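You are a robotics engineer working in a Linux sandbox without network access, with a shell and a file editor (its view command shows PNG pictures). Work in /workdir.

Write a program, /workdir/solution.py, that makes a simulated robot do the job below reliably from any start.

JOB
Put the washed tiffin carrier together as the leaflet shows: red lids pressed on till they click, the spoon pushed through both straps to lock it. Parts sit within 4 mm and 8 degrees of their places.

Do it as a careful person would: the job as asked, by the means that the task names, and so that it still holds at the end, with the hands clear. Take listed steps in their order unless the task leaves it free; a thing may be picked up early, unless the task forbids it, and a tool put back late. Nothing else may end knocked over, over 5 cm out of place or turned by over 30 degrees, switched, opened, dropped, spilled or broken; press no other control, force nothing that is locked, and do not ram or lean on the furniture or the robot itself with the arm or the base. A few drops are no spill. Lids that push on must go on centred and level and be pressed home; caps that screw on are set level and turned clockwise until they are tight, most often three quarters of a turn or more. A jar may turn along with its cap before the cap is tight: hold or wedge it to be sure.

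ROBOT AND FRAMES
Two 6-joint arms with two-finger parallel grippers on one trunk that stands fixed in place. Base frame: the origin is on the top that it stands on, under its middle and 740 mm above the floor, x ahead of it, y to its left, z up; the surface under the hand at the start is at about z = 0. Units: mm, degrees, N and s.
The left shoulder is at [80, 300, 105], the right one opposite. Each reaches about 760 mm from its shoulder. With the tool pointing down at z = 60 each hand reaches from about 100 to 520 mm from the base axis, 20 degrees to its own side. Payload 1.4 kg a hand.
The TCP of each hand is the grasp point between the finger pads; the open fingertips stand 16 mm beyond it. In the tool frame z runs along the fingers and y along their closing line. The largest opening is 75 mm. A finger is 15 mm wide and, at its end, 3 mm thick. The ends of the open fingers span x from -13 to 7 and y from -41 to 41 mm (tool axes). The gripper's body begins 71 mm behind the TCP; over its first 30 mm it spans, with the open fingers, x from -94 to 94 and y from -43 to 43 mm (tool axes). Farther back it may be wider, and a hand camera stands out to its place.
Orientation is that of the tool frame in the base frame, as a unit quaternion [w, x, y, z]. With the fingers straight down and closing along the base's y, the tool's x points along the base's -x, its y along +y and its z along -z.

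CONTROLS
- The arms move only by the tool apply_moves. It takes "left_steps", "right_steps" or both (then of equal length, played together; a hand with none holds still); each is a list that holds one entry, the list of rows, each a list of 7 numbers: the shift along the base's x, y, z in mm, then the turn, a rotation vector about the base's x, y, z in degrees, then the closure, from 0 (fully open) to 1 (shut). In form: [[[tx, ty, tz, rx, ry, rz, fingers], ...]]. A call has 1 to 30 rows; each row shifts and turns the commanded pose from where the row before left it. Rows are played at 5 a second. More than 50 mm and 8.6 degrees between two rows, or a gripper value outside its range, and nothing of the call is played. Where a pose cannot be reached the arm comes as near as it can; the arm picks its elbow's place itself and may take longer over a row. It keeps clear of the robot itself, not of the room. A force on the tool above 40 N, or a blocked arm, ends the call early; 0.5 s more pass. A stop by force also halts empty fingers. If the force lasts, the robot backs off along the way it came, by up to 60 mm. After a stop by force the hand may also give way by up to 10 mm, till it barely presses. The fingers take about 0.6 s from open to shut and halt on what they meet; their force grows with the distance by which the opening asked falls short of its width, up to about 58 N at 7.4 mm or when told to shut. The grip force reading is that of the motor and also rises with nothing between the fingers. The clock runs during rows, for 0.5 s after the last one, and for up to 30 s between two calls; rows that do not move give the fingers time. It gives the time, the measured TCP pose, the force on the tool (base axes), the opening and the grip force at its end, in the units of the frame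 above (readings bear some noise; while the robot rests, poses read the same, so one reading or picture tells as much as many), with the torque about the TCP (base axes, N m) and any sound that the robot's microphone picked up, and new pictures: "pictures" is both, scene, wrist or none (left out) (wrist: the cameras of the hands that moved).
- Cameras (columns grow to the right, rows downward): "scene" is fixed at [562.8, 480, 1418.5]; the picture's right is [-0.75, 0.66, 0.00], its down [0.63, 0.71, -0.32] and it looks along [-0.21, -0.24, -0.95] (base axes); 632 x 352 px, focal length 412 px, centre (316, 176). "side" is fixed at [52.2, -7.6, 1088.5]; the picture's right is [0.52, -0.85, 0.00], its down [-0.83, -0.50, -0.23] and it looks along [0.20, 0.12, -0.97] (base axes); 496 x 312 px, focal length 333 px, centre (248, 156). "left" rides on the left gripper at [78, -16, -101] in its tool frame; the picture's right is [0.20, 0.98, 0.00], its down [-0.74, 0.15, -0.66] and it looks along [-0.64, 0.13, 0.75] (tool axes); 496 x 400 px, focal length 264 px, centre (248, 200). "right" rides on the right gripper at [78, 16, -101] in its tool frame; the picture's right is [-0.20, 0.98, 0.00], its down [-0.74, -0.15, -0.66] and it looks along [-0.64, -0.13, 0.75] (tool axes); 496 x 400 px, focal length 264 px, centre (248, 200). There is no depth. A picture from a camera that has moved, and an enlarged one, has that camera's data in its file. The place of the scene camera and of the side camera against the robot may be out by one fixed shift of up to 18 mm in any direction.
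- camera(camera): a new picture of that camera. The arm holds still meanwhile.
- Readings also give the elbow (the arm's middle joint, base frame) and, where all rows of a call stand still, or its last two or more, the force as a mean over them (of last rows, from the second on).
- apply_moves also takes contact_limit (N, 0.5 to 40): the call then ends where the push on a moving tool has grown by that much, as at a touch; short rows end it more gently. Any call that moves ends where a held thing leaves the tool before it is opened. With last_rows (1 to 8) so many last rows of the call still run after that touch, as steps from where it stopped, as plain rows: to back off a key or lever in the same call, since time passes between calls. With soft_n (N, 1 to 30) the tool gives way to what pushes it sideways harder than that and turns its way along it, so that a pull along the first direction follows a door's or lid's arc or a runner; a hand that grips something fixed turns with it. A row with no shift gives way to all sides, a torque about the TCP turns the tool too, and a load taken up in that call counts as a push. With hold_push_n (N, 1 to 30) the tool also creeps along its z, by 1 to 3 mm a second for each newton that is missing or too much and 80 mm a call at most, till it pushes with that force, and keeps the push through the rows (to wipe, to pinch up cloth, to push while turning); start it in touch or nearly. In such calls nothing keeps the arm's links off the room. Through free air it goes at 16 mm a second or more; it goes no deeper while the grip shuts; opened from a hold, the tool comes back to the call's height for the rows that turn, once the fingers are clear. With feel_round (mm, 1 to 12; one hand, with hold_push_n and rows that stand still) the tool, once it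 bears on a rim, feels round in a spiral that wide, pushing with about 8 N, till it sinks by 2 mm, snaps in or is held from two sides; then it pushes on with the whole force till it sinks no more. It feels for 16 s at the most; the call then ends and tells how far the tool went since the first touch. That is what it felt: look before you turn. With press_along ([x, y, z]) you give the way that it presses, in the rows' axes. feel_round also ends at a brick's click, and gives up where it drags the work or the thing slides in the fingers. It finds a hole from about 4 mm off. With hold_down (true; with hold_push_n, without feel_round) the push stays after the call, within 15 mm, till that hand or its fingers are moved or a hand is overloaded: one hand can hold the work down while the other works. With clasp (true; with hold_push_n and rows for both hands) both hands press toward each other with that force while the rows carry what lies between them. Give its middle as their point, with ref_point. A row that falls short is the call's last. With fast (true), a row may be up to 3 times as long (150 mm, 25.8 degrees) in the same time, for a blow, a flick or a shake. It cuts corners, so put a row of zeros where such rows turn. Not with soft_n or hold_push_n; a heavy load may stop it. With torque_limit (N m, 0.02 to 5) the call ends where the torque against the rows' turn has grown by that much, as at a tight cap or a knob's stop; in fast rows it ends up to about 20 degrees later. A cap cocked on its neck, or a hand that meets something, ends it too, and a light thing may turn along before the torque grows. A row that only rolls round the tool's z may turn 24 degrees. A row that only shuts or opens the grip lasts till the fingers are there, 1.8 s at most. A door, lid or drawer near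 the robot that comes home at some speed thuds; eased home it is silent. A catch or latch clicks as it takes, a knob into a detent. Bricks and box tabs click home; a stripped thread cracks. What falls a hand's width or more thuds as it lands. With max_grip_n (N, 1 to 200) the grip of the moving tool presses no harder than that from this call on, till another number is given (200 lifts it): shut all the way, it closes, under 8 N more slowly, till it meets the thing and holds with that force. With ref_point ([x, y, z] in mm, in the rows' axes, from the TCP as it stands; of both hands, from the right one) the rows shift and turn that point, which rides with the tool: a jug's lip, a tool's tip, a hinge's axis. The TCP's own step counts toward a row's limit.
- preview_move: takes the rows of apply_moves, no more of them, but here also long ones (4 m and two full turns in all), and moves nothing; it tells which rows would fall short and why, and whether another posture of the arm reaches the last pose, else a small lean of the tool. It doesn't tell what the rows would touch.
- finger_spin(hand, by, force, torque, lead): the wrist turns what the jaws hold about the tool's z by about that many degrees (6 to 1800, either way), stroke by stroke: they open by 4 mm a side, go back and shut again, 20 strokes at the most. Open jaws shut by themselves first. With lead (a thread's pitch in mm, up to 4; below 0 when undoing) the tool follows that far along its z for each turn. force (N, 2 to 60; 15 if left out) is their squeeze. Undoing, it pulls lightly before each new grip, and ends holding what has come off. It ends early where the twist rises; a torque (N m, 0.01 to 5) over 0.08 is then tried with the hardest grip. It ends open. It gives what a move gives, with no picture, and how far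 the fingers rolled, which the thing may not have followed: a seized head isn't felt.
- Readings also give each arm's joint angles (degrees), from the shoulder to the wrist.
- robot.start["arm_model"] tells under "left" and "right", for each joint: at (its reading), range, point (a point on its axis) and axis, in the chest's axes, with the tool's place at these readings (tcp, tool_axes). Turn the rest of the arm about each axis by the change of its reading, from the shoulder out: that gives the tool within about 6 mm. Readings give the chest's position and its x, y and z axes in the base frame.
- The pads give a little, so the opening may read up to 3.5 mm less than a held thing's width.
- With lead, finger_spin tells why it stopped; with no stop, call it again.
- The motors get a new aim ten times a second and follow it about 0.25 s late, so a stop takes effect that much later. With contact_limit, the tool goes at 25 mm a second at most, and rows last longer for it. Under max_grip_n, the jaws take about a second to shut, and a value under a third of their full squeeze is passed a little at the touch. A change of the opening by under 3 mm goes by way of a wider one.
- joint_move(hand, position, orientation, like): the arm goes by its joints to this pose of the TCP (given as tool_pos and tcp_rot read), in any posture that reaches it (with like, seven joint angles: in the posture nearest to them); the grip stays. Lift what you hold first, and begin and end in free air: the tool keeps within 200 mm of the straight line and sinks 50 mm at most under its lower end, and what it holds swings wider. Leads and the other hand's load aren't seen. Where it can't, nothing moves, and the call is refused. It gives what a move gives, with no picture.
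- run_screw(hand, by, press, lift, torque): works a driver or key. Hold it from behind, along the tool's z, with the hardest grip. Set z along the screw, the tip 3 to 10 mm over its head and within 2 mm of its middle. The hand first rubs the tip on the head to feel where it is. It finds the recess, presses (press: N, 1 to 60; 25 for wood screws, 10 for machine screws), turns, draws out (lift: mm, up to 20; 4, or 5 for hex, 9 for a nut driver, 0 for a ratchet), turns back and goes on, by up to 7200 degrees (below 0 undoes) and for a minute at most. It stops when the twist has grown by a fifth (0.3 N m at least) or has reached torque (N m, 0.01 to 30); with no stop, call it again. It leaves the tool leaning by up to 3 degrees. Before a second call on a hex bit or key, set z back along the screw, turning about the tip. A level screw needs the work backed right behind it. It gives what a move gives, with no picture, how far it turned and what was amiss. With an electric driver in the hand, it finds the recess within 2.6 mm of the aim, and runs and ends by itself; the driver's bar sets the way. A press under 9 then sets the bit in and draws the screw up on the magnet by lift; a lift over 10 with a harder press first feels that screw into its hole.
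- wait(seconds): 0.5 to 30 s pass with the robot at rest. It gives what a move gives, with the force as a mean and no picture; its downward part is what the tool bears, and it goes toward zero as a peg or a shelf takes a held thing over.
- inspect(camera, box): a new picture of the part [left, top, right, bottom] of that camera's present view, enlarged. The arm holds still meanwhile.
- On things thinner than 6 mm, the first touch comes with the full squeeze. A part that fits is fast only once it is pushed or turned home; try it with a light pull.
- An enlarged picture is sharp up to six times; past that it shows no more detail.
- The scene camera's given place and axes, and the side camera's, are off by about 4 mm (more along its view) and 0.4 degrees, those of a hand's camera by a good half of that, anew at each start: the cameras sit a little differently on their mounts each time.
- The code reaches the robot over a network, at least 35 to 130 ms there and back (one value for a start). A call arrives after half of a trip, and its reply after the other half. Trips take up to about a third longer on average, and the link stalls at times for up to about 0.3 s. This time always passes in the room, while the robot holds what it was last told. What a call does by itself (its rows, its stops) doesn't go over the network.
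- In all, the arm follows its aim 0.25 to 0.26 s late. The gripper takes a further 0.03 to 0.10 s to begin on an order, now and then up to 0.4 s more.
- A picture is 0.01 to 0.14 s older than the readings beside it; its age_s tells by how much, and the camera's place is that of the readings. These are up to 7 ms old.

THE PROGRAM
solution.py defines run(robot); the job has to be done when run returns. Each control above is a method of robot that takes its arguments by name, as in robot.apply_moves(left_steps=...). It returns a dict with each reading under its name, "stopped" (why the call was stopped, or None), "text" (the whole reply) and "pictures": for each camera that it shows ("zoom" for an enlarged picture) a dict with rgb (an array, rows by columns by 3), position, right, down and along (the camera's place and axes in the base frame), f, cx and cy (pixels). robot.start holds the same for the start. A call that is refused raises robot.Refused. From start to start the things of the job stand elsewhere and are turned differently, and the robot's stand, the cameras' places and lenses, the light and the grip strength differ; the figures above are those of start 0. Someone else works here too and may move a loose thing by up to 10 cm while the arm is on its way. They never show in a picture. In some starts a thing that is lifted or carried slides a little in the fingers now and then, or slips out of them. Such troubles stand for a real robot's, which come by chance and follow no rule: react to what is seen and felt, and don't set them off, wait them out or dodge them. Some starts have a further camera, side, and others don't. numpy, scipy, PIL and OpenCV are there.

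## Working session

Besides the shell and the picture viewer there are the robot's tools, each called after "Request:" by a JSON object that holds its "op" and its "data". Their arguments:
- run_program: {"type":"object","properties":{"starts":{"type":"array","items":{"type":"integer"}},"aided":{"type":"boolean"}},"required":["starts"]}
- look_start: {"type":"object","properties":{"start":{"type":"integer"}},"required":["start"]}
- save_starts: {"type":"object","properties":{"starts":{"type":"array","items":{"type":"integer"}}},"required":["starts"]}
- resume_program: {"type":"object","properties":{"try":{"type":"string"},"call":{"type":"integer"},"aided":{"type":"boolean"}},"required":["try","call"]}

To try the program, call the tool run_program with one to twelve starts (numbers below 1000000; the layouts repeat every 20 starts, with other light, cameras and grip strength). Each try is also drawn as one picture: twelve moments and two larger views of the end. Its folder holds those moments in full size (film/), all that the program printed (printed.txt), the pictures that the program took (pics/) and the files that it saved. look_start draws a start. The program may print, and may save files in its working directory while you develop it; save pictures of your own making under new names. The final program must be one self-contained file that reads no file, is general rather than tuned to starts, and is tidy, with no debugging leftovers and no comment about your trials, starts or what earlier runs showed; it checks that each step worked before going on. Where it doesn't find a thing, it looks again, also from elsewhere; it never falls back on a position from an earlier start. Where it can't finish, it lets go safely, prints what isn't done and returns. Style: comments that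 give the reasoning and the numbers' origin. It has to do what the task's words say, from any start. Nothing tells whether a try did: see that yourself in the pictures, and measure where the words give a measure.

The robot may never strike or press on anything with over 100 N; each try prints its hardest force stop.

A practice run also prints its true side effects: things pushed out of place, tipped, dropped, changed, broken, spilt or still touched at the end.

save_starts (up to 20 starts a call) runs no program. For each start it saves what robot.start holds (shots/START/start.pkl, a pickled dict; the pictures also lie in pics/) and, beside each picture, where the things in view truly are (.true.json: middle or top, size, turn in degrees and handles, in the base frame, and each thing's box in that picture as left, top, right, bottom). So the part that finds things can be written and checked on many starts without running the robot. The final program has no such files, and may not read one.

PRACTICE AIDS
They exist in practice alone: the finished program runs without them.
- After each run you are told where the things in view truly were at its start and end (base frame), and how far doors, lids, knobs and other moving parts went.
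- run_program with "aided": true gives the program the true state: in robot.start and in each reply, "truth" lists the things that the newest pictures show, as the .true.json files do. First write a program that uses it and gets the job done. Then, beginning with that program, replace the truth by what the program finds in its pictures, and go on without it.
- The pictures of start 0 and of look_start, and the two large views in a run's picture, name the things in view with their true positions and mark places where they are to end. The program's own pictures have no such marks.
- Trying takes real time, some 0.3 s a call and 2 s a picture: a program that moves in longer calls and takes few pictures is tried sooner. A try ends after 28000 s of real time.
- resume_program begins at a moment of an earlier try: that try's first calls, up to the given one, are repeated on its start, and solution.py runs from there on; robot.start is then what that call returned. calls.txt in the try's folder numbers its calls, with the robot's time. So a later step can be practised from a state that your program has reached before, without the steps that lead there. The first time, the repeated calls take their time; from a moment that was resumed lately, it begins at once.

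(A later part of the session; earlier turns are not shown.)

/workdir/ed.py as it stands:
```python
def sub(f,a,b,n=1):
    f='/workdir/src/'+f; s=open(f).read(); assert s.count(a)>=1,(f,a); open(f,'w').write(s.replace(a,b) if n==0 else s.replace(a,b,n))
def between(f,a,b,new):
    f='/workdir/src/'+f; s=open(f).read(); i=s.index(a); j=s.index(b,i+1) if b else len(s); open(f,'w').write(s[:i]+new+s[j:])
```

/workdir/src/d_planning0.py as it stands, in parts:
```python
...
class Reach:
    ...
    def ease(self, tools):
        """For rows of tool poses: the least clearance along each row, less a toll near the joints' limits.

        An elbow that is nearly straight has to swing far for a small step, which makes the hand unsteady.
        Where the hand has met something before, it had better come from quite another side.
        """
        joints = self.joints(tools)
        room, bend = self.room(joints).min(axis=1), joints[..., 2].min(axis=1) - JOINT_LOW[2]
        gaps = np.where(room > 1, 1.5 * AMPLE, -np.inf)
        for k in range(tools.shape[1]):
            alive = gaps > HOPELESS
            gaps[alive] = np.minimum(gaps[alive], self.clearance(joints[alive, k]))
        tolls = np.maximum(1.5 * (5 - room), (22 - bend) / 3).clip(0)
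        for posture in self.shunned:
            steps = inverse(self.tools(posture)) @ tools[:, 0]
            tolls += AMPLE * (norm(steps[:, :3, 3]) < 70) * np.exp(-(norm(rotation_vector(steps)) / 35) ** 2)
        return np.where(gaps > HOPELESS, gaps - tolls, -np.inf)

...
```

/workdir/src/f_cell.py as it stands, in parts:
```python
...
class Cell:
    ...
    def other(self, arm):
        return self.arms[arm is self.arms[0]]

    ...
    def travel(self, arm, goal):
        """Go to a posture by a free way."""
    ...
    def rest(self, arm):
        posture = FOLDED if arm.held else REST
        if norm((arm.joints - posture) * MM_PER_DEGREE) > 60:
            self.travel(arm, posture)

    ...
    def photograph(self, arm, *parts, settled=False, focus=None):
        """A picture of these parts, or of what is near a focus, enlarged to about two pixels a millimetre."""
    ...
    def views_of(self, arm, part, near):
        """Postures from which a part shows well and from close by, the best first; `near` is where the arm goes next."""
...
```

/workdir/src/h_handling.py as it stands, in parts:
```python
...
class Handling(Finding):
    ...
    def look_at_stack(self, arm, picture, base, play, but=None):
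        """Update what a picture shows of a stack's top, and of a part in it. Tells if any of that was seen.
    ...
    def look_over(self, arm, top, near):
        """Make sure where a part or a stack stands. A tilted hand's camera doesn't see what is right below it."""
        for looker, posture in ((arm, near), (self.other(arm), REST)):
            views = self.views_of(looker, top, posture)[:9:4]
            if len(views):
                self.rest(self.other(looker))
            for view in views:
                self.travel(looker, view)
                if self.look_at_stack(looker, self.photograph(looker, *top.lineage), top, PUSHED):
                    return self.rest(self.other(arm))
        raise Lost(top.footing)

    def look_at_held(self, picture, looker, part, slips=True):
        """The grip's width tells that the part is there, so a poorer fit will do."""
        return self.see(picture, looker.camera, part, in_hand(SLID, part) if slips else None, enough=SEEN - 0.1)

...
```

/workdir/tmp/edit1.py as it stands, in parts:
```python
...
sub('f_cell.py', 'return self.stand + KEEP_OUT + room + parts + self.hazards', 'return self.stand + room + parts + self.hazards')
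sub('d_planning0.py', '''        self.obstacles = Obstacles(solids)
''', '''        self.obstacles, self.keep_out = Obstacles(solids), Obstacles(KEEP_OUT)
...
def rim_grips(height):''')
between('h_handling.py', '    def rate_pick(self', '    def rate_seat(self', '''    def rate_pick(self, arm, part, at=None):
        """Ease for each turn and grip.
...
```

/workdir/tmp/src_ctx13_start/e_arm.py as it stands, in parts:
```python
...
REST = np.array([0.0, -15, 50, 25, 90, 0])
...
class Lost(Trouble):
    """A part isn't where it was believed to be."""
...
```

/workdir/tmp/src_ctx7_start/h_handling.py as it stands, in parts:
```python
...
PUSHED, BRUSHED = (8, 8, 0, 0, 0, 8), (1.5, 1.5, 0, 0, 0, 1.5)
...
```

```bash
cd /workdir; cat > tmp/edit2.py <<'E'
from ed import *
sub('d_planning0.py','np.maximum(1.5 * (5 - room), (22 - bend) / 3).clip(0)','np.maximum(2.5 * (5 - room), (22 - bend) / 3).clip(0)')
between('h_handling.py','''        for looker, posture in ((arm, near)''','''    def look_at_held''','''        looked = False
        for looker, posture in ((arm, near), (self.other(arm), REST)):
            self.rest(self.other(looker))
            for view in self.views_of(looker, top, posture)[:9:4]:
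                self.travel(looker, view)
                if self.look_at_stack(looker, self.photograph(looker, *top.lineage), top, PUSHED):
                    return self.rest(self.other(arm))
                looked = True
        if looked:
            raise Lost(top.footing)

''')
E
python3 tmp/edit2.py; (python3 mock.py 3 5 12 > tmp/m1.txt 2>&1 & python3 mock.py 0 4 8 14 > tmp/m2.txt 2>&1; wait); grep -v -E "watch" tmp/m1.txt tmp/m2.txt | cut -c1-150
```

```text
tmp/m1.txt:   move frame left 2.4 [250. 160.   0.] 60.0 26
tmp/m1.txt:   move pot right 0.0 [130. -80.   0.] 0.0 0
tmp/m1.txt:   move short divider right 0.0 [430. 160.   0.] 60.0 2
tmp/m1.txt:   TROUBLE the two-well tin sits badly in the hand
tmp/m1.txt:   TROUBLE the two-well tin sits badly in the hand
tmp/m1.txt:   move pot right 0.0 [350.   0.   4.] 0.0 0
tmp/m1.txt:   move pot right 0.0 [350.   0.   4.] 0.0 0
tmp/m1.txt:3 DONE calls 929 pics 223 robot s 1133 cpu 92
tmp/m1.txt:   move frame right 0.3 [290. 140.   0.] 90.0 3
tmp/m1.txt:   move pot right 0.0 [350. -20.   4.] 0.0 0
tmp/m1.txt:   move long divider right 0.0 [370. -40.   4.] 0.0 0
tmp/m1.txt:   move short divider right 0.0 [370. -60.   4.] 0.0 0
tmp/m1.txt:   move pot right 0.0 [350. -20.   4.] 0.0 0
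tmp/m1.txt:   move pot right 0.0 [350. -20.   4.] 0.0 0
tmp/m1.txt:5 DONE calls 945 pics 223 robot s 1215 cpu 54
tmp/m1.txt:   move long divider right 0.0 [190. 120.   0.] 0.0 0
tmp/m1.txt:   move short divider right 0.0 [190. 120.   0.] 0.0 0
tmp/m1.txt:   move red lid right 0.0 [350. -20.   4.] 0.0 0
tmp/m1.txt:   move red lid right 0.0 [350. -20.   4.] 0.0 0
tmp/m1.txt:   move handle right 0.0 [390. -40.   4.] 0.0 0
tmp/m1.txt:   move spoon right 0.0 [292.14  21.7   11.  ] 130.0 1
tmp/m1.txt:12 DONE calls 924 pics 220 robot s 1197 cpu 49
tmp/m2.txt:   move long divider right 0.0 [170. 120.   0.] 0.0 0
tmp/m2.txt:   move short divider right 0.0 [150. 100.   0.] 0.0 0
tmp/m2.txt:   move pot right 0.0 [190. 100.   0.] 0.0 0
tmp/m2.txt:   move pot right 0.0 [190. 100.   0.] 0.0 0
tmp/m2.txt:   move red lid left 0.0 [350. -40.   4.] 0.0 0
tmp/m2.txt:   move red lid right 0.0 [350. -40.   4.] 0.0 0
tmp/m2.txt:0 DONE calls 934 pics 220 robot s 1180 cpu 47
tmp/m2.txt:   move pot left 0.0 [150.  60.   0.] 0.0 0
tmp/m2.txt:   move spoon right 0.0 [ 212.14 -131.3    11.  ] 130.0 0
tmp/m2.txt:4 DONE calls 809 pics 198 robot s 1045 cpu 44
tmp/m2.txt:   move long divider right 0.0 [ 130. -100.    0.] 0.0 0
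tmp/m2.txt:   move short divider right 0.0 [ 130. -100.    0.] 0.0 0
tmp/m2.txt:   move pot right 0.0 [350. -40.   4.] 0.0 0
tmp/m2.txt:   move pot right 0.0 [350. -40.   4.] 0.0 0
tmp/m2.txt:   move red lid left 0.0 [350. -40.   4.] 0.0 0
tmp/m2.txt:   move handle right 0.0 [390. -60.   4.] 0.0 0
tmp/m2.txt:8 DONE calls 957 pics 221 robot s 1193 cpu 45
tmp/m2.txt:   move long divider right 0.0 [170. 120.   0.] 0.0 0
tmp/m2.txt:   move short divider right 0.0 [170. 120.   0.] 0.0 0
tmp/m2.txt:   move pot right 0.0 [350. -40.   4.] 0.0 0
tmp/m2.txt:   move pot right 0.0 [350. -40.   4.] 0.0 0
tmp/m2.txt:   move red lid right 0.0 [350. -40.   4.] 0.0 0
tmp/m2.txt:   move red lid right 0.0 [350. -40.   4.] 0.0 0
tmp/m2.txt:14 DONE calls 925 pics 220 robot s 1202 cpu 51
```

```bash
cd /workdir; sed -i 's/np.maximum(2.5 \* (5 - room), (22 - bend) \/ 3)/np.maximum(3.5 * (4.5 - room), (22 - bend) \/ 3)/' src/d_planning0.py; grep -n "4.5 - room" src/d_planning0.py; (python3 mock.py 3 > tmp/m1.txt 2>&1 & python3 mock.py 12 7 > tmp/m2.txt 2>&1; wait); grep -v -E "watch" tmp/m1.txt tmp/m2.txt | cut -c1-150; cat e9.py build.sh; ./build.sh e9.py
```

```text
116:        tolls = np.maximum(3.5 * (4.5 - room), (22 - bend) / 3).clip(0)
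tmp/m1.txt:   move frame left 1.3 [250. 160.   0.] 60.0 26
tmp/m1.txt:   move pot right 0.0 [130. -80.   0.] 0.0 0
tmp/m1.txt:   move long divider right 0.0 [430. 160.   0.] 60.0 2
tmp/m1.txt:   move short divider right 0.0 [430. 160.   0.] 60.0 2
tmp/m1.txt:   move two-well tin left 0.0 [390. -40.   4.] 0.0 0
tmp/m1.txt:   move pot right 0.0 [350.   0.   4.] 0.0 0
tmp/m1.txt:   move pot right 0.0 [350.   0.   4.] 0.0 0
tmp/m1.txt:3 DONE calls 966 pics 231 robot s 1199 cpu 99
tmp/m2.txt:   move long divider right 0.0 [190. 120.   0.] 0.0 0
tmp/m2.txt:   move short divider right 0.0 [190. 120.   0.] 0.0 0
tmp/m2.txt:   move red lid right 0.0 [350. -20.   4.] 0.0 0
tmp/m2.txt:   move red lid right 0.0 [350. -20.   4.] 0.0 0
tmp/m2.txt:   move handle right 0.0 [390. -40.   4.] 0.0 0
tmp/m2.txt:   move spoon right 0.0 [292.14  21.7   11.  ] 130.0 1
tmp/m2.txt:12 DONE calls 924 pics 220 robot s 1197 cpu 48
tmp/m2.txt:   move red lid right 0.0 [ 350. -160.    4.] 0.0 1
tmp/m2.txt:   move spoon right 0.0 [ 212.14 -131.3    11.  ] 130.0 0
tmp/m2.txt:7 DONE calls 804 pics 197 robot s 1047 cpu 49
_run = run
def run(robot):
    try: _run(Spy(robot))
    except Exception: say(traceback.format_exc()); print(traceback.format_exc()[-300:])
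#!/bin/bash
# build.sh [experiment.py] : development build; build.sh final : the final program
cd /workdir
if [ "$1" = final ]; then cat src/[a-y]_*.py > solution.py; else cat src/[a-z]_*.py $1 > solution.py; fi
python3 -m py_compile solution.py && wc -l solution.py
2867 solution.py
```

Request:
{"op": "run_program", "data": {"starts": [60,61,62,63,64,65,66,67,68,69]}}

```text
start 60: the program ran to its end; ended at 2128 s after 1734 calls; force stops 0; side effects: none; picture: runs/030_start60/film.png
truly, at the start (base frame, mm): tiffin frame middle [350.0, 150.0, 92.0], turned -90.0 degrees; two-well tin middle [290.0, 330.0, 28.0], turned -50.0 degrees; pickle pot middle [149.0, -2.0, 15.0], turned -73.0 degrees; pickle pot middle [112.0, -107.0, 15.0], turned 62.0 degrees; two-well tin middle [290.0, 490.0, 28.0], turned -50.0 degrees; pickle pot middle [374.0, -381.0, 15.0], turned -99.0 degrees; pickle pot middle [295.0, -219.0, 19.0], turned -90.0 degrees; deep grooved tin middle [450.0, 330.0, 33.0], turned -50.0 degrees; long divider middle [495.0, -180.0, 18.0], turned -90.0 degrees; short divider middle [445.0, -180.0, 18.0], turned -90.0 degrees; flat inner lid middle [468.0, -25.0, 11.0], turned -90.0 degrees; black-knobbed lid middle [450.0, 490.0, 15.0], turned -90.0 degrees; carrying handle middle [340.0, -287.0, 32.0], turned 0.0 degrees; locking spoon middle [235.0, -90.0, 14.0], turned -90.0 degrees; pickle pot lid middle [368.0, 15.0, 9.0], turned -90.0 degrees; pickle pot lid middle [309.0, -64.0, 9.0], turned 92.0 degrees
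truly, at the end (base frame, mm): tiffin frame middle [354.0, 150.0, 92.0], turned -91.0 degrees; two-well tin middle [356.0, 149.0, 124.0], turned -91.0 degrees; pickle pot middle [385.0, 148.0, 23.0], turned 87.0 degrees; pickle pot middle [325.0, 149.0, 23.0], turned 31.0 degrees; two-well tin middle [355.0, 149.0, 28.0], turned -91.0 degrees; pickle pot middle [326.0, 148.0, 119.0], turned 61.0 degrees; pickle pot middle [386.0, 148.0, 118.0], turned -24.0 degrees; deep grooved tin middle [355.0, 149.0, 76.0], turned -90.0 degrees; long divider middle [355.0, 149.0, 66.0], turned 90.0 degrees; short divider middle [356.0, 149.0, 66.0], turned 180.0 degrees; flat inner lid middle [356.0, 150.0, 87.0], turned -36.0 degrees; black-knobbed lid middle [355.0, 148.0, 152.0], turned -158.0 degrees; carrying handle middle [355.0, 152.0, 191.0], turned 89.0 degrees; locking spoon middle [353.0, 138.0, 167.0], turned -91.0 degrees; pickle pot lid middle [325.0, 149.0, 36.0], turned -26.0 degrees; pickle pot lid middle [385.0, 148.0, 36.0], turned 108.0 degrees
The tiffin carrier is put together and locked.

start 61: the program ran to its end; ended at 1936 s after 1566 calls; force stops 0; side effects: none; picture: runs/030_start61/film.png
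truly, at the start (base frame, mm): tiffin frame middle [350.0, 150.0, 92.0], turned -90.0 degrees; two-well tin middle [290.0, 330.0, 28.0], turned -50.0 degrees; pickle pot middle [246.0, 113.0, 15.0], turned 122.0 degrees; pickle pot middle [72.0, 89.0, 15.0], turned -161.0 degrees; two-well tin middle [290.0, 490.0, 28.0], turned -50.0 degrees; pickle pot middle [295.0, -141.0, 19.0], turned -90.0 degrees; pickle pot middle [212.0, -373.0, 15.0], turned 88.0 degrees; deep grooved tin middle [450.0, 330.0, 33.0], turned -50.0 degrees; long divider middle [495.0, -180.0, 18.0], turned -90.0 degrees; short divider middle [445.0, -180.0, 18.0], turned -90.0 degrees; flat inner lid middle [629.0, -222.0, 7.0], turned 123.0 degrees; black-knobbed lid middle [450.0, 490.0, 15.0], turned -90.0 degrees; carrying handle middle [340.0, -287.0, 32.0], turned 0.0 degrees; locking spoon middle [235.0, -90.0, 14.0], turned -90.0 degrees; pickle pot lid middle [368.0, 15.0, 9.0], turned -90.0 degrees; pickle pot lid middle [161.0, 118.0, 5.0], turned -108.0 degrees
truly, at the end (base frame, mm): tiffin frame middle [350.0, 150.0, 92.0], turned -90.0 degrees; two-well tin middle [352.0, 149.0, 124.0], turned -90.0 degrees; pickle pot middle [321.0, 147.0, 23.0], turned -76.0 degrees; pickle pot middle [382.0, 148.0, 118.0], turned 1.0 degrees; two-well tin middle [351.0, 149.0, 28.0], turned -89.0 degrees; pickle pot middle [381.0, 148.0, 23.0], turned -82.0 degrees; pickle pot middle [322.0, 148.0, 119.0], turned -120.0 degrees; deep grooved tin middle [351.0, 149.0, 76.0], turned -90.0 degrees; long divider middle [351.0, 148.0, 66.0], turned -90.0 degrees; short divider middle [352.0, 148.0, 66.0], turned -180.0 degrees; flat inner lid middle [352.0, 148.0, 87.0], turned -147.0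 degrees; black-knobbed lid middle [351.0, 148.0, 152.0], turned -144.0 degrees; carrying handle middle [351.0, 151.0, 191.0], turned 90.0 degrees; locking spoon middle [349.0, 138.0, 167.0], turned -90.0 degrees; pickle pot lid middle [321.0, 147.0, 36.0], turned 60.0 degrees; pickle pot lid middle [382.0, 148.0, 132.0], turned -5.0 degrees
The tiffin carrier is put together and locked.

start 62: the program ran to its end; ended at 746 s after 547 calls; force stops 0; side effects: none; picture: runs/030_start62/film.png
truly, at the start (base frame, mm): tiffin frame middle [350.0, 150.0, 92.0], turned -90.0 degrees; two-well tin middle [290.0, 330.0, 28.0], turned -50.0 degrees; pickle pot middle [483.0, 186.0, 15.0], turned -3.0 degrees; pickle pot middle [237.0, 120.0, 15.0], turned -42.0 degrees; two-well tin middle [290.0, 490.0, 28.0], turned -50.0 degrees; pickle pot middle [377.0, -380.0, 15.0], turned -59.0 degrees; pickle pot middle [127.0, -93.0, 15.0], turned 102.0 degrees; deep grooved tin middle [450.0, 330.0, 33.0], turned -50.0 degrees; long divider middle [495.0, -180.0, 18.0], turned -90.0 degrees; short divider middle [445.0, -180.0, 18.0], turned -90.0 degrees; flat inner lid middle [468.0, -25.0, 11.0], turned -90.0 degrees; black-knobbed lid middle [450.0, 490.0, 15.0], turned -90.0 degrees; carrying handle middle [309.0, -263.0, 32.0], turned 21.0 degrees; locking spoon middle [235.0, -90.0, 14.0], turned -90.0 degrees; pickle pot lid middle [108.0, 79.0, 5.0], turned 47.0 degrees; pickle pot lid middle [340.0, 2.0, 9.0], turned 48.0 degrees
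truly, at the end (base frame, mm): tiffin frame middle [352.0, 150.0, 92.0], turned -91.0 degrees; two-well tin middle [290.0, 330.0, 28.0], turned -50.0 degrees; two-well tin middle [353.0, 149.0, 28.0], turned -91.0 degrees; pickle pot middle [377.0, -380.0, 15.0], turned -59.0 degrees; pickle pot middle [127.0, -93.0, 15.0], turned 102.0 degrees; deep grooved tin middle [353.0, 150.0, 76.0], turned -91.0 degrees; long divider middle [168.0, 108.0, 2.0], turned 180.0 degrees; short divider middle [445.0, -180.0, 18.0], turned -90.0 degrees; flat inner lid middle [468.0, -25.0, 11.0], turned -90.0 degrees; black-knobbed lid middle [450.0, 490.0, 15.0], turned -90.0 degrees; carrying handle middle [309.0, -263.0, 32.0], turned 21.0 degrees; locking spoon middle [235.0, -90.0, 14.0], turned -90.0 degrees; pickle pot lid middle [340.0, 2.0, 9.0], turned 48.0 degrees; pickle pot lid middle [641.0, -186.0, 5.0], turned 89.0 degrees
Not done, because the long divider isn't where it was. Still to be put in: two-well tin, pot, pot, red lid, red lid, long divider, short divider, flat lid, knobbed lid, handle, spoon.

start 63: the program ran to its end; ended at 1535 s after 1202 calls; force stops 0; side effects: none; picture: runs/030_start63/film.png
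truly, at the start (base frame, mm): tiffin frame middle [229.0, 152.0, 92.0], turned 3.0 degrees; two-well tin middle [290.0, 330.0, 28.0], turned -50.0 degrees; pickle pot middle [579.0, -146.0, 15.0], turned -58.0 degrees; pickle pot middle [586.0, -272.0, 15.0], turned 15.0 degrees; two-well tin middle [290.0, 490.0, 28.0], turned -50.0 degrees; pickle pot middle [57.0, -89.0, 15.0], turned 162.0 degrees; pickle pot middle [494.0, -279.0, 19.0], turned 7.0 degrees; deep grooved tin middle [450.0, 330.0, 33.0], turned -50.0 degrees; long divider middle [495.0, -180.0, 18.0], turned -90.0 degrees; short divider middle [445.0, -180.0, 18.0], turned -90.0 degrees; flat inner lid middle [468.0, -25.0, 11.0], turned -90.0 degrees; black-knobbed lid middle [450.0, 490.0, 15.0], turned -90.0 degrees; carrying handle middle [336.0, -362.0, 28.0], turned 169.0 degrees; locking spoon middle [235.0, -90.0, 14.0], turned -90.0 degrees; pickle pot lid middle [475.0, 125.0, 5.0], turned 172.0 degrees; pickle pot lid middle [319.0, 24.0, 9.0], turned 104.0 degrees
truly, at the end (base frame, mm): tiffin frame middle [251.0, 158.0, 92.0], turned 29.0 degrees; two-well tin middle [252.0, 158.0, 28.0], turned 29.0 degrees; pickle pot middle [267.0, 133.0, 119.0], turned -111.0 degrees; pickle pot middle [238.0, 186.0, 118.0], turned 130.0 degrees; two-well tin middle [252.0, 159.0, 124.0], turned -151.0 degrees; pickle pot middle [267.0, 132.0, 23.0], turned -110.0 degrees; pickle pot middle [238.0, 185.0, 23.0], turned 120.0 degrees; deep grooved tin middle [252.0, 158.0, 76.0], turned -151.0 degrees; flat inner lid middle [253.0, 157.0, 87.0], turned -122.0 degrees; black-knobbed lid middle [252.0, 160.0, 152.0], turned -145.0 degrees; carrying handle middle [252.0, 160.0, 191.0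], turned -151.0 degrees; locking spoon middle [260.0, 164.0, 167.0], turned 29.0 degrees; pickle pot lid middle [267.0, 132.0, 36.0], turned 57.0 degrees; pickle pot lid middle [238.0, 185.0, 36.0], turned -23.0 degrees; pickle pot lid middle [238.0, 186.0, 132.0], turned 36.0 degrees; pickle pot lid middle [267.0, 133.0, 132.0], turned -12.0 degrees
The tiffin carrier is put together and locked.

start 64: the program ran to its end; ended at 3125 s after 2130 calls; force stops 0; side effects: none; picture: runs/030_start64/film.png
truly, at the start (base frame, mm): tiffin frame middle [300.0, 0.0, 92.0], turned -90.0 degrees; two-well tin middle [240.0, 181.0, 28.0], turned -51.0 degrees; pickle pot middle [124.0, -17.0, 15.0], turned 125.0 degrees; pickle pot middle [258.0, -282.0, 19.0], turned -154.0 degrees; two-well tin middle [244.0, 341.0, 28.0], turned -51.0 degrees; pickle pot middle [544.0, -345.0, 15.0], turned 94.0 degrees; pickle pot middle [24.0, -173.0, 15.0], turned -139.0 degrees; deep grooved tin middle [400.0, 178.0, 33.0], turned -51.0 degrees; long divider middle [445.0, -330.0, 18.0], turned -90.0 degrees; short divider middle [395.0, -330.0, 18.0], turned -90.0 degrees; flat inner lid middle [418.0, -175.0, 11.0], turned -90.0 degrees; black-knobbed lid middle [404.0, 338.0, 15.0], turned -91.0 degrees; carrying handle middle [290.0, -437.0, 32.0], turned 0.0 degrees; locking spoon middle [185.0, -240.0, 14.0], turned -90.0 degrees; pickle pot lid middle [265.0, -121.0, 9.0], turned -69.0 degrees; pickle pot lid middle [318.0, -213.0, 9.0], turned -90.0 degrees
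truly, at the end (base frame, mm): tiffin frame middle [300.0, 0.0, 92.0], turned -90.0 degrees; two-well tin middle [301.0, 1.0, 28.0], turned -89.0 degrees; two-well tin middle [301.0, 0.0, 124.0], turned -90.0 degrees; pickle pot middle [332.0, 0.0, 119.0], turned 100.0 degrees; pickle pot middle [24.0, -173.0, 15.0], turned -139.0 degrees; deep grooved tin middle [301.0, 1.0, 76.0], turned -90.0 degrees; black-knobbed lid middle [404.0, 338.0, 15.0], turned -91.0 degrees; carrying handle middle [290.0, -437.0, 32.0], turned 0.0 degrees; locking spoon middle [185.0, -240.0, 14.0], turned -90.0 degrees; pickle pot lid middle [318.0, -213.0, 9.0], turned -90.0 degrees; pickle pot lid middle [452.0, -429.0, 9.0], turned -2.0 degrees
Not done, because the pot isn't where it was. Still to be put in: pot, red lid, red lid, knobbed lid, handle, spoon.

start 65: the program ran to its end; ended at 1717 s after 1360 calls; force stops 0; side effects: none; picture: runs/030_start65/film.png
truly, at the start (base frame, mm): tiffin frame middle [304.0, 150.0, 92.0], turned -5.0 degrees; two-well tin middle [290.0, 330.0, 28.0], turned -50.0 degrees; pickle pot middle [379.0, -168.0, 19.0], turned 105.0 degrees; pickle pot middle [236.0, -242.0, 19.0], turned -33.0 degrees; two-well tin middle [290.0, 490.0, 28.0], turned -50.0 degrees; pickle pot middle [258.0, -382.0, 15.0], turned 10.0 degrees; pickle pot middle [452.0, -45.0, 19.0], turned -56.0 degrees; deep grooved tin middle [467.0, 315.0, 33.0], turned 94.0 degrees; long divider middle [495.0, -180.0, 18.0], turned -90.0 degrees; short divider middle [445.0, -180.0, 18.0], turned -90.0 degrees; flat inner lid middle [591.0, -148.0, 7.0], turned -85.0 degrees; black-knobbed lid middle [450.0, 490.0, 15.0], turned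 -90.0 degrees; carrying handle middle [364.0, -271.0, 32.0], turned -176.0 degrees; locking spoon middle [235.0, -90.0, 14.0], turned -90.0 degrees; pickle pot lid middle [161.0, 53.0, 5.0], turned -97.0 degrees; pickle pot lid middle [442.0, 97.0, 5.0], turned 167.0 degrees
truly, at the end (base frame, mm): tiffin frame middle [297.0, 133.0, 92.0], turned 60.0 degrees; two-well tin middle [298.0, 133.0, 124.0], turned -120.0 degrees; pickle pot middle [324.0, 117.0, 119.0], turned 165.0 degrees; pickle pot middle [324.0, 118.0, 23.0], turned 41.0 degrees; two-well tin middle [297.0, 132.0, 28.0], turned -119.0 degrees; pickle pot middle [273.0, 146.0, 118.0], turned -96.0 degrees; pickle pot middle [271.0, 146.0, 23.0], turned -130.0 degrees; deep grooved tin middle [298.0, 132.0, 76.0], turned 60.0 degrees; long divider middle [298.0, 132.0, 66.0], turned 60.0 degrees; short divider middle [298.0, 132.0, 66.0], turned 150.0 degrees; flat inner lid middle [299.0, 132.0, 87.0], turned 71.0 degrees; black-knobbed lid middle [299.0, 133.0, 152.0], turned -163.0 degrees; carrying handle middle [296.0, 135.0, 191.0], turned -120.0 degrees; locking spoon middle [289.0, 122.0, 167.0], turned -120.0 degrees; pickle pot lid middle [324.0, 117.0, 132.0], turned -84.0 degrees; pickle pot lid middle [273.0, 146.0, 132.0], turned -158.0 degrees
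The tiffin carrier is put together and locked.

start 66: the program ran to its end; ended at 967 s after 740 calls; force stops 0; side effects: none; picture: runs/030_start66/film.png
truly, at the start (base frame, mm): tiffin frame middle [350.0, 150.0, 92.0], turned -90.0 degrees; two-well tin middle [290.0, 330.0, 28.0], turned -50.0 degrees; pickle pot middle [382.0, -149.0, 19.0], turned 89.0 degrees; pickle pot middle [212.0, 179.0, 15.0], turned 25.0 degrees; two-well tin middle [290.0, 490.0, 28.0], turned -50.0 degrees; pickle pot middle [106.0, 63.0, 15.0], turned 37.0 degrees; pickle pot middle [136.0, -34.0, 15.0], turned -17.0 degrees; deep grooved tin middle [450.0, 330.0, 33.0], turned -50.0 degrees; long divider middle [495.0, -180.0, 18.0], turned -90.0 degrees; short divider middle [445.0, -180.0, 18.0], turned -90.0 degrees; flat inner lid middle [468.0, -25.0, 11.0], turned -90.0 degrees; black-knobbed lid middle [450.0, 490.0, 15.0], turned -90.0 degrees; carrying handle middle [297.0, -384.0, 28.0], turned 20.0 degrees; locking spoon middle [235.0, -90.0, 14.0], turned -90.0 degrees; pickle pot lid middle [368.0, 15.0, 9.0], turned -90.0 degrees; pickle pot lid middle [339.0, -68.0, 9.0], turned 13.0 degrees
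truly, at the end (base frame, mm): tiffin frame middle [350.0, 150.0, 92.0], turned -90.0 degrees; two-well tin middle [290.0, 330.0, 28.0], turned -50.0 degrees; pickle pot middle [382.0, -149.0, 19.0], turned 89.0 degrees; pickle pot middle [212.0, 179.0, 15.0], turned 25.0 degrees; two-well tin middle [351.0, 149.0, 28.0], turned -89.0 degrees; deep grooved tin middle [351.0, 149.0, 76.0], turned -90.0 degrees; long divider middle [88.0, 87.0, 2.0], turned -179.0 degrees; short divider middle [445.0, -180.0, 18.0], turned -90.0 degrees; flat inner lid middle [468.0, -25.0, 11.0], turned -90.0 degrees; black-knobbed lid middle [450.0, 490.0, 15.0], turned -90.0 degrees; carrying handle middle [297.0, -384.0, 28.0], turned 20.0 degrees; locking spoon middle [235.0, -90.0, 14.0], turned -90.0 degrees; pickle pot lid middle [368.0, 15.0, 9.0], turned -90.0 degrees; pickle pot lid middle [669.0, -170.0, 5.0], turned -112.0 degrees
Not done, because the long divider isn't where it was. Still to be put in: two-well tin, pot, pot, red lid, red lid, long divider, short divider, flat lid, knobbed lid, handle, spoon.

start 67: the program ran to its end; ended at 1690 s after 1320 calls; force stops 0; side effects: none; picture: runs/030_start67/film.png
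truly, at the start (base frame, mm): tiffin frame middle [282.0, 1.0, 92.0], turned -89.0 degrees; two-well tin middle [240.0, 180.0, 28.0], turned -50.0 degrees; pickle pot middle [130.0, -42.0, 15.0], turned 19.0 degrees; pickle pot middle [245.0, -213.0, 19.0], turned -90.0 degrees; two-well tin middle [240.0, 340.0, 28.0], turned -50.0 degrees; pickle pot middle [89.0, -147.0, 15.0], turned 17.0 degrees; pickle pot middle [569.0, -273.0, 15.0], turned -119.0 degrees; deep grooved tin middle [400.0, 180.0, 33.0], turned -50.0 degrees; long divider middle [445.0, -330.0, 18.0], turned -90.0 degrees; short divider middle [395.0, -330.0, 18.0], turned -90.0 degrees; flat inner lid middle [418.0, -175.0, 11.0], turned -90.0 degrees; black-knobbed lid middle [400.0, 340.0, 15.0], turned -90.0 degrees; carrying handle middle [352.0, -522.0, 28.0], turned -177.0 degrees; locking spoon middle [185.0, -240.0, 14.0], turned -90.0 degrees; pickle pot lid middle [261.0, -135.0, 9.0], turned -22.0 degrees; pickle pot lid middle [1.0, -139.0, 5.0], turned -10.0 degrees
truly, at the end (base frame, mm): tiffin frame middle [351.0, -1.0, 92.0], turned -150.0 degrees; two-well tin middle [352.0, -2.0, 28.0], turned -150.0 degrees; pickle pot middle [337.0, 24.0, 23.0], turned 84.0 degrees; pickle pot middle [367.0, -28.0, 23.0], turned -48.0 degrees; two-well tin middle [352.0, -2.0, 124.0], turned 30.0 degrees; pickle pot middle [339.0, 23.0, 118.0], turned 116.0 degrees; pickle pot middle [367.0, -28.0, 119.0], turned 161.0 degrees; deep grooved tin middle [352.0, -2.0, 76.0], turned 30.0 degrees; flat inner lid middle [352.0, -3.0, 87.0], turned -144.0 degrees; black-knobbed lid middle [353.0, -2.0, 152.0], turned -157.0 degrees; carrying handle middle [350.0, 0.0, 191.0], turned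 -150.0 degrees; locking spoon middle [338.0, -9.0, 167.0], turned -149.0 degrees; pickle pot lid middle [337.0, 24.0, 36.0], turned 20.0 degrees; pickle pot lid middle [367.0, -28.0, 36.0], turned 92.0 degrees; pickle pot lid middle [367.0, -28.0, 132.0], turned 59.0 degrees; pickle pot lid middle [339.0, 23.0, 132.0], turned 36.0 degrees
The tiffin carrier is put together and locked.

start 68: the program ran to its end; ended at 1659 s after 1331 calls; force stops 0; side effects: none; picture: runs/030_start68/film.png
truly, at the start (base frame, mm): tiffin frame middle [315.0, 132.0, 92.0], turned -91.0 degrees; two-well tin middle [290.0, 330.0, 28.0], turned -50.0 degrees; pickle pot middle [147.0, 191.0, 15.0], turned -38.0 degrees; pickle pot middle [330.0, -313.0, 19.0], turned 71.0 degrees; two-well tin middle [290.0, 490.0, 28.0], turned -50.0 degrees; pickle pot middle [109.0, 49.0, 15.0], turned 4.0 degrees; pickle pot middle [433.0, -293.0, 19.0], turned -48.0 degrees; deep grooved tin middle [450.0, 330.0, 33.0], turned -50.0 degrees; long divider middle [495.0, -200.0, 18.0], turned -90.0 degrees; short divider middle [445.0, -200.0, 18.0], turned -90.0 degrees; flat inner lid middle [468.0, -45.0, 11.0], turned -90.0 degrees; black-knobbed lid middle [450.0, 490.0, 15.0], turned -90.0 degrees; carrying handle middle [239.0, -371.0, 28.0], turned -174.0 degrees; locking spoon middle [235.0, -110.0, 14.0], turned -90.0 degrees; pickle pot lid middle [476.0, 113.0, 5.0], turned -109.0 degrees; pickle pot lid middle [193.0, 98.0, 5.0], turned 133.0 degrees
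truly, at the end (base frame, mm): tiffin frame middle [317.0, 132.0, 92.0], turned -92.0 degrees; two-well tin middle [319.0, 130.0, 124.0], turned -92.0 degrees; pickle pot middle [288.0, 131.0, 119.0], turned 76.0 degrees; two-well tin middle [318.0, 131.0, 28.0], turned -92.0 degrees; deep grooved tin middle [319.0, 130.0, 76.0], turned -92.0 degrees; black-knobbed lid middle [319.0, 130.0, 152.0], turned -134.0 degrees; carrying handle middle [317.0, 133.0, 191.0], turned -92.0 degrees; locking spoon middle [317.0, 119.0, 167.0], turned -92.0 degrees; pickle pot lid middle [288.0, 131.0, 132.0], turned -6.0 degrees; pickle pot lid middle [348.0, 128.0, 132.0], turned -25.0 degrees
The tiffin carrier is put together and locked.

start 69: the program ran to its end; ended at 1565 s after 1261 calls; force stops 0; side effects: none; picture: runs/030_start69/film.png
truly, at the start (base frame, mm): tiffin frame middle [300.0, 0.0, 92.0], turned -90.0 degrees; two-well tin middle [240.0, 180.0, 28.0], turned -50.0 degrees; pickle pot middle [325.0, -362.0, 19.0], turned -53.0 degrees; pickle pot middle [-15.0, -117.0, 15.0], turned -119.0 degrees; two-well tin middle [240.0, 340.0, 28.0], turned -50.0 degrees; pickle pot middle [252.0, -233.0, 19.0], turned -10.0 degrees; pickle pot middle [240.0, -442.0, 19.0], turned 11.0 degrees; deep grooved tin middle [400.0, 180.0, 33.0], turned -50.0 degrees; long divider middle [445.0, -330.0, 18.0], turned -90.0 degrees; short divider middle [395.0, -330.0, 18.0], turned -90.0 degrees; flat inner lid middle [418.0, -175.0, 11.0], turned -90.0 degrees; black-knobbed lid middle [400.0, 340.0, 15.0], turned -90.0 degrees; carrying handle middle [369.0, -424.0, 32.0], turned 179.0 degrees; locking spoon middle [185.0, -240.0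, 14.0], turned -90.0 degrees; pickle pot lid middle [423.0, 37.0, 5.0], turned -111.0 degrees; pickle pot lid middle [607.0, -322.0, 5.0], turned 73.0 degrees
truly, at the end (base frame, mm): tiffin frame middle [300.0, 7.0, 92.0], turned -90.0 degrees; two-well tin middle [301.0, 7.0, 28.0], turned -89.0 degrees; pickle pot middle [270.0, 7.0, 23.0], turned -59.0 degrees; pickle pot middle [330.0, 9.0, 23.0], turned -149.0 degrees; two-well tin middle [300.0, 8.0, 124.0], turned -90.0 degrees; pickle pot middle [329.0, 8.0, 119.0], turned 91.0 degrees; pickle pot middle [270.0, 9.0, 119.0], turned 30.0 degrees; deep grooved tin middle [300.0, 9.0, 76.0], turned -89.0 degrees; flat inner lid middle [301.0, 9.0, 87.0], turned -167.0 degrees; black-knobbed lid middle [302.0, 7.0, 152.0], turned -179.0 degrees; carrying handle middle [301.0, 6.0, 191.0], turned -91.0 degrees; locking spoon middle [300.0, -6.0, 167.0], turned -91.0 degrees; pickle pot lid middle [270.0, 7.0, 36.0], turned -68.0 degrees; pickle pot lid middle [330.0, 9.0, 36.0], turned 105.0 degrees; pickle pot lid middle [329.0, 8.0, 132.0], turned 122.0 degrees; pickle pot lid middle [271.0, 9.0, 132.0], turned -123.0 degrees
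The tiffin carrier is put together and locked.
```

```bash
cd /workdir; grep -E "TROUBLE|reply" runs/030*/log.txt | grep -v "'heard': 'snap'" | sed 's/runs.030_start//; s/.log.txt//' | cut -c1-170
```

```text
60:[455 619s] TROUBLE the long divider doesn't sit right
60:[476 646s] TROUBLE the left hand doesn't get to where it is sent
60:[495 672s] TROUBLE the left hand doesn't get to where it is sent
60:[512 697s]   reply {'stopped': "stopped in row 2 (left hand): the force on the tool changed by as much as was asked; the commanded pose now lies on the row's line, as 
60:[512 697s] TROUBLE the fingers met something on their way to the long divider
60:[533 725s] TROUBLE the left hand doesn't get to where it is sent
60:[550 750s]   reply {'stopped': "stopped in row 2 (left hand): the force on the tool changed by as much as was asked; the commanded pose now lies on the row's line, as 
60:[550 750s] TROUBLE the fingers met something on their way to the long divider
60:[583 804s] TROUBLE the long divider has slid too far in the hand
60:[999 1253s] TROUBLE the short divider doesn't go into its place
61:[234 282s] TROUBLE the pot isn't where it was
61:[592 744s] TROUBLE the long divider has slid too far in the hand
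61:[599 756s] TROUBLE the long divider sits badly in the hand
61:[696 872s] TROUBLE the long divider has slid too far in the hand
61:[703 882s] TROUBLE the long divider sits badly in the hand
62:[417 564s] TROUBLE the long divider isn't where it was
62:[437 589s] TROUBLE the long divider isn't where it was
62:[451 610s] TROUBLE the long divider isn't where it was
62:[471 636s] TROUBLE the long divider isn't where it was
62:[491 663s] TROUBLE the long divider isn't where it was
62:[505 684s] TROUBLE the long divider isn't where it was
62:[529 714s] TROUBLE the long divider isn't where it was
62:[543 735s] TROUBLE the long divider isn't where it was
63:[682 899s] TROUBLE the two-well tin isn't where it was
64:[122 173s] TROUBLE the pot isn't where it was
64:[724 913s] TROUBLE the pot isn't where it was
64:[926 1226s] TROUBLE the pot isn't where it was
64:[1126 1540s] TROUBLE the pot isn't where it was
64:[1327 1858s] TROUBLE the pot isn't where it was
64:[1528 2178s] TROUBLE the pot isn't where it was
64:[1728 2491s] TROUBLE the pot isn't where it was
64:[1928 2803s] TROUBLE the pot isn't where it was
64:[2128 3116s] TROUBLE the pot isn't where it was
65:[1224 1550s] TROUBLE the right hand doesn't get to where it is sent
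66:[520 676s] TROUBLE the long divider has slid too far in the hand
66:[527 686s] TROUBLE the long divider sits badly in the hand
66:[562 726s] TROUBLE the long divider isn't where it was
66:[678 866s] TROUBLE the long divider isn't where it was
66:[704 898s] TROUBLE the long divider isn't where it was
66:[715 917s] TROUBLE the long divider isn't where it was
66:[726 937s] TROUBLE the long divider isn't where it was
66:[737 957s] TROUBLE the long divider isn't where it was
67:[113 184s] TROUBLE the two-well tin has caught on a strap
67:[116 186s] TROUBLE the two-well tin sits badly in the hand
68:[992 1246s] TROUBLE the red lid isn't where it was
69:[354 472s] TROUBLE the deep tin isn't where it was
69:[1179 1462s] TROUBLE the spoon sticks on its way in
```

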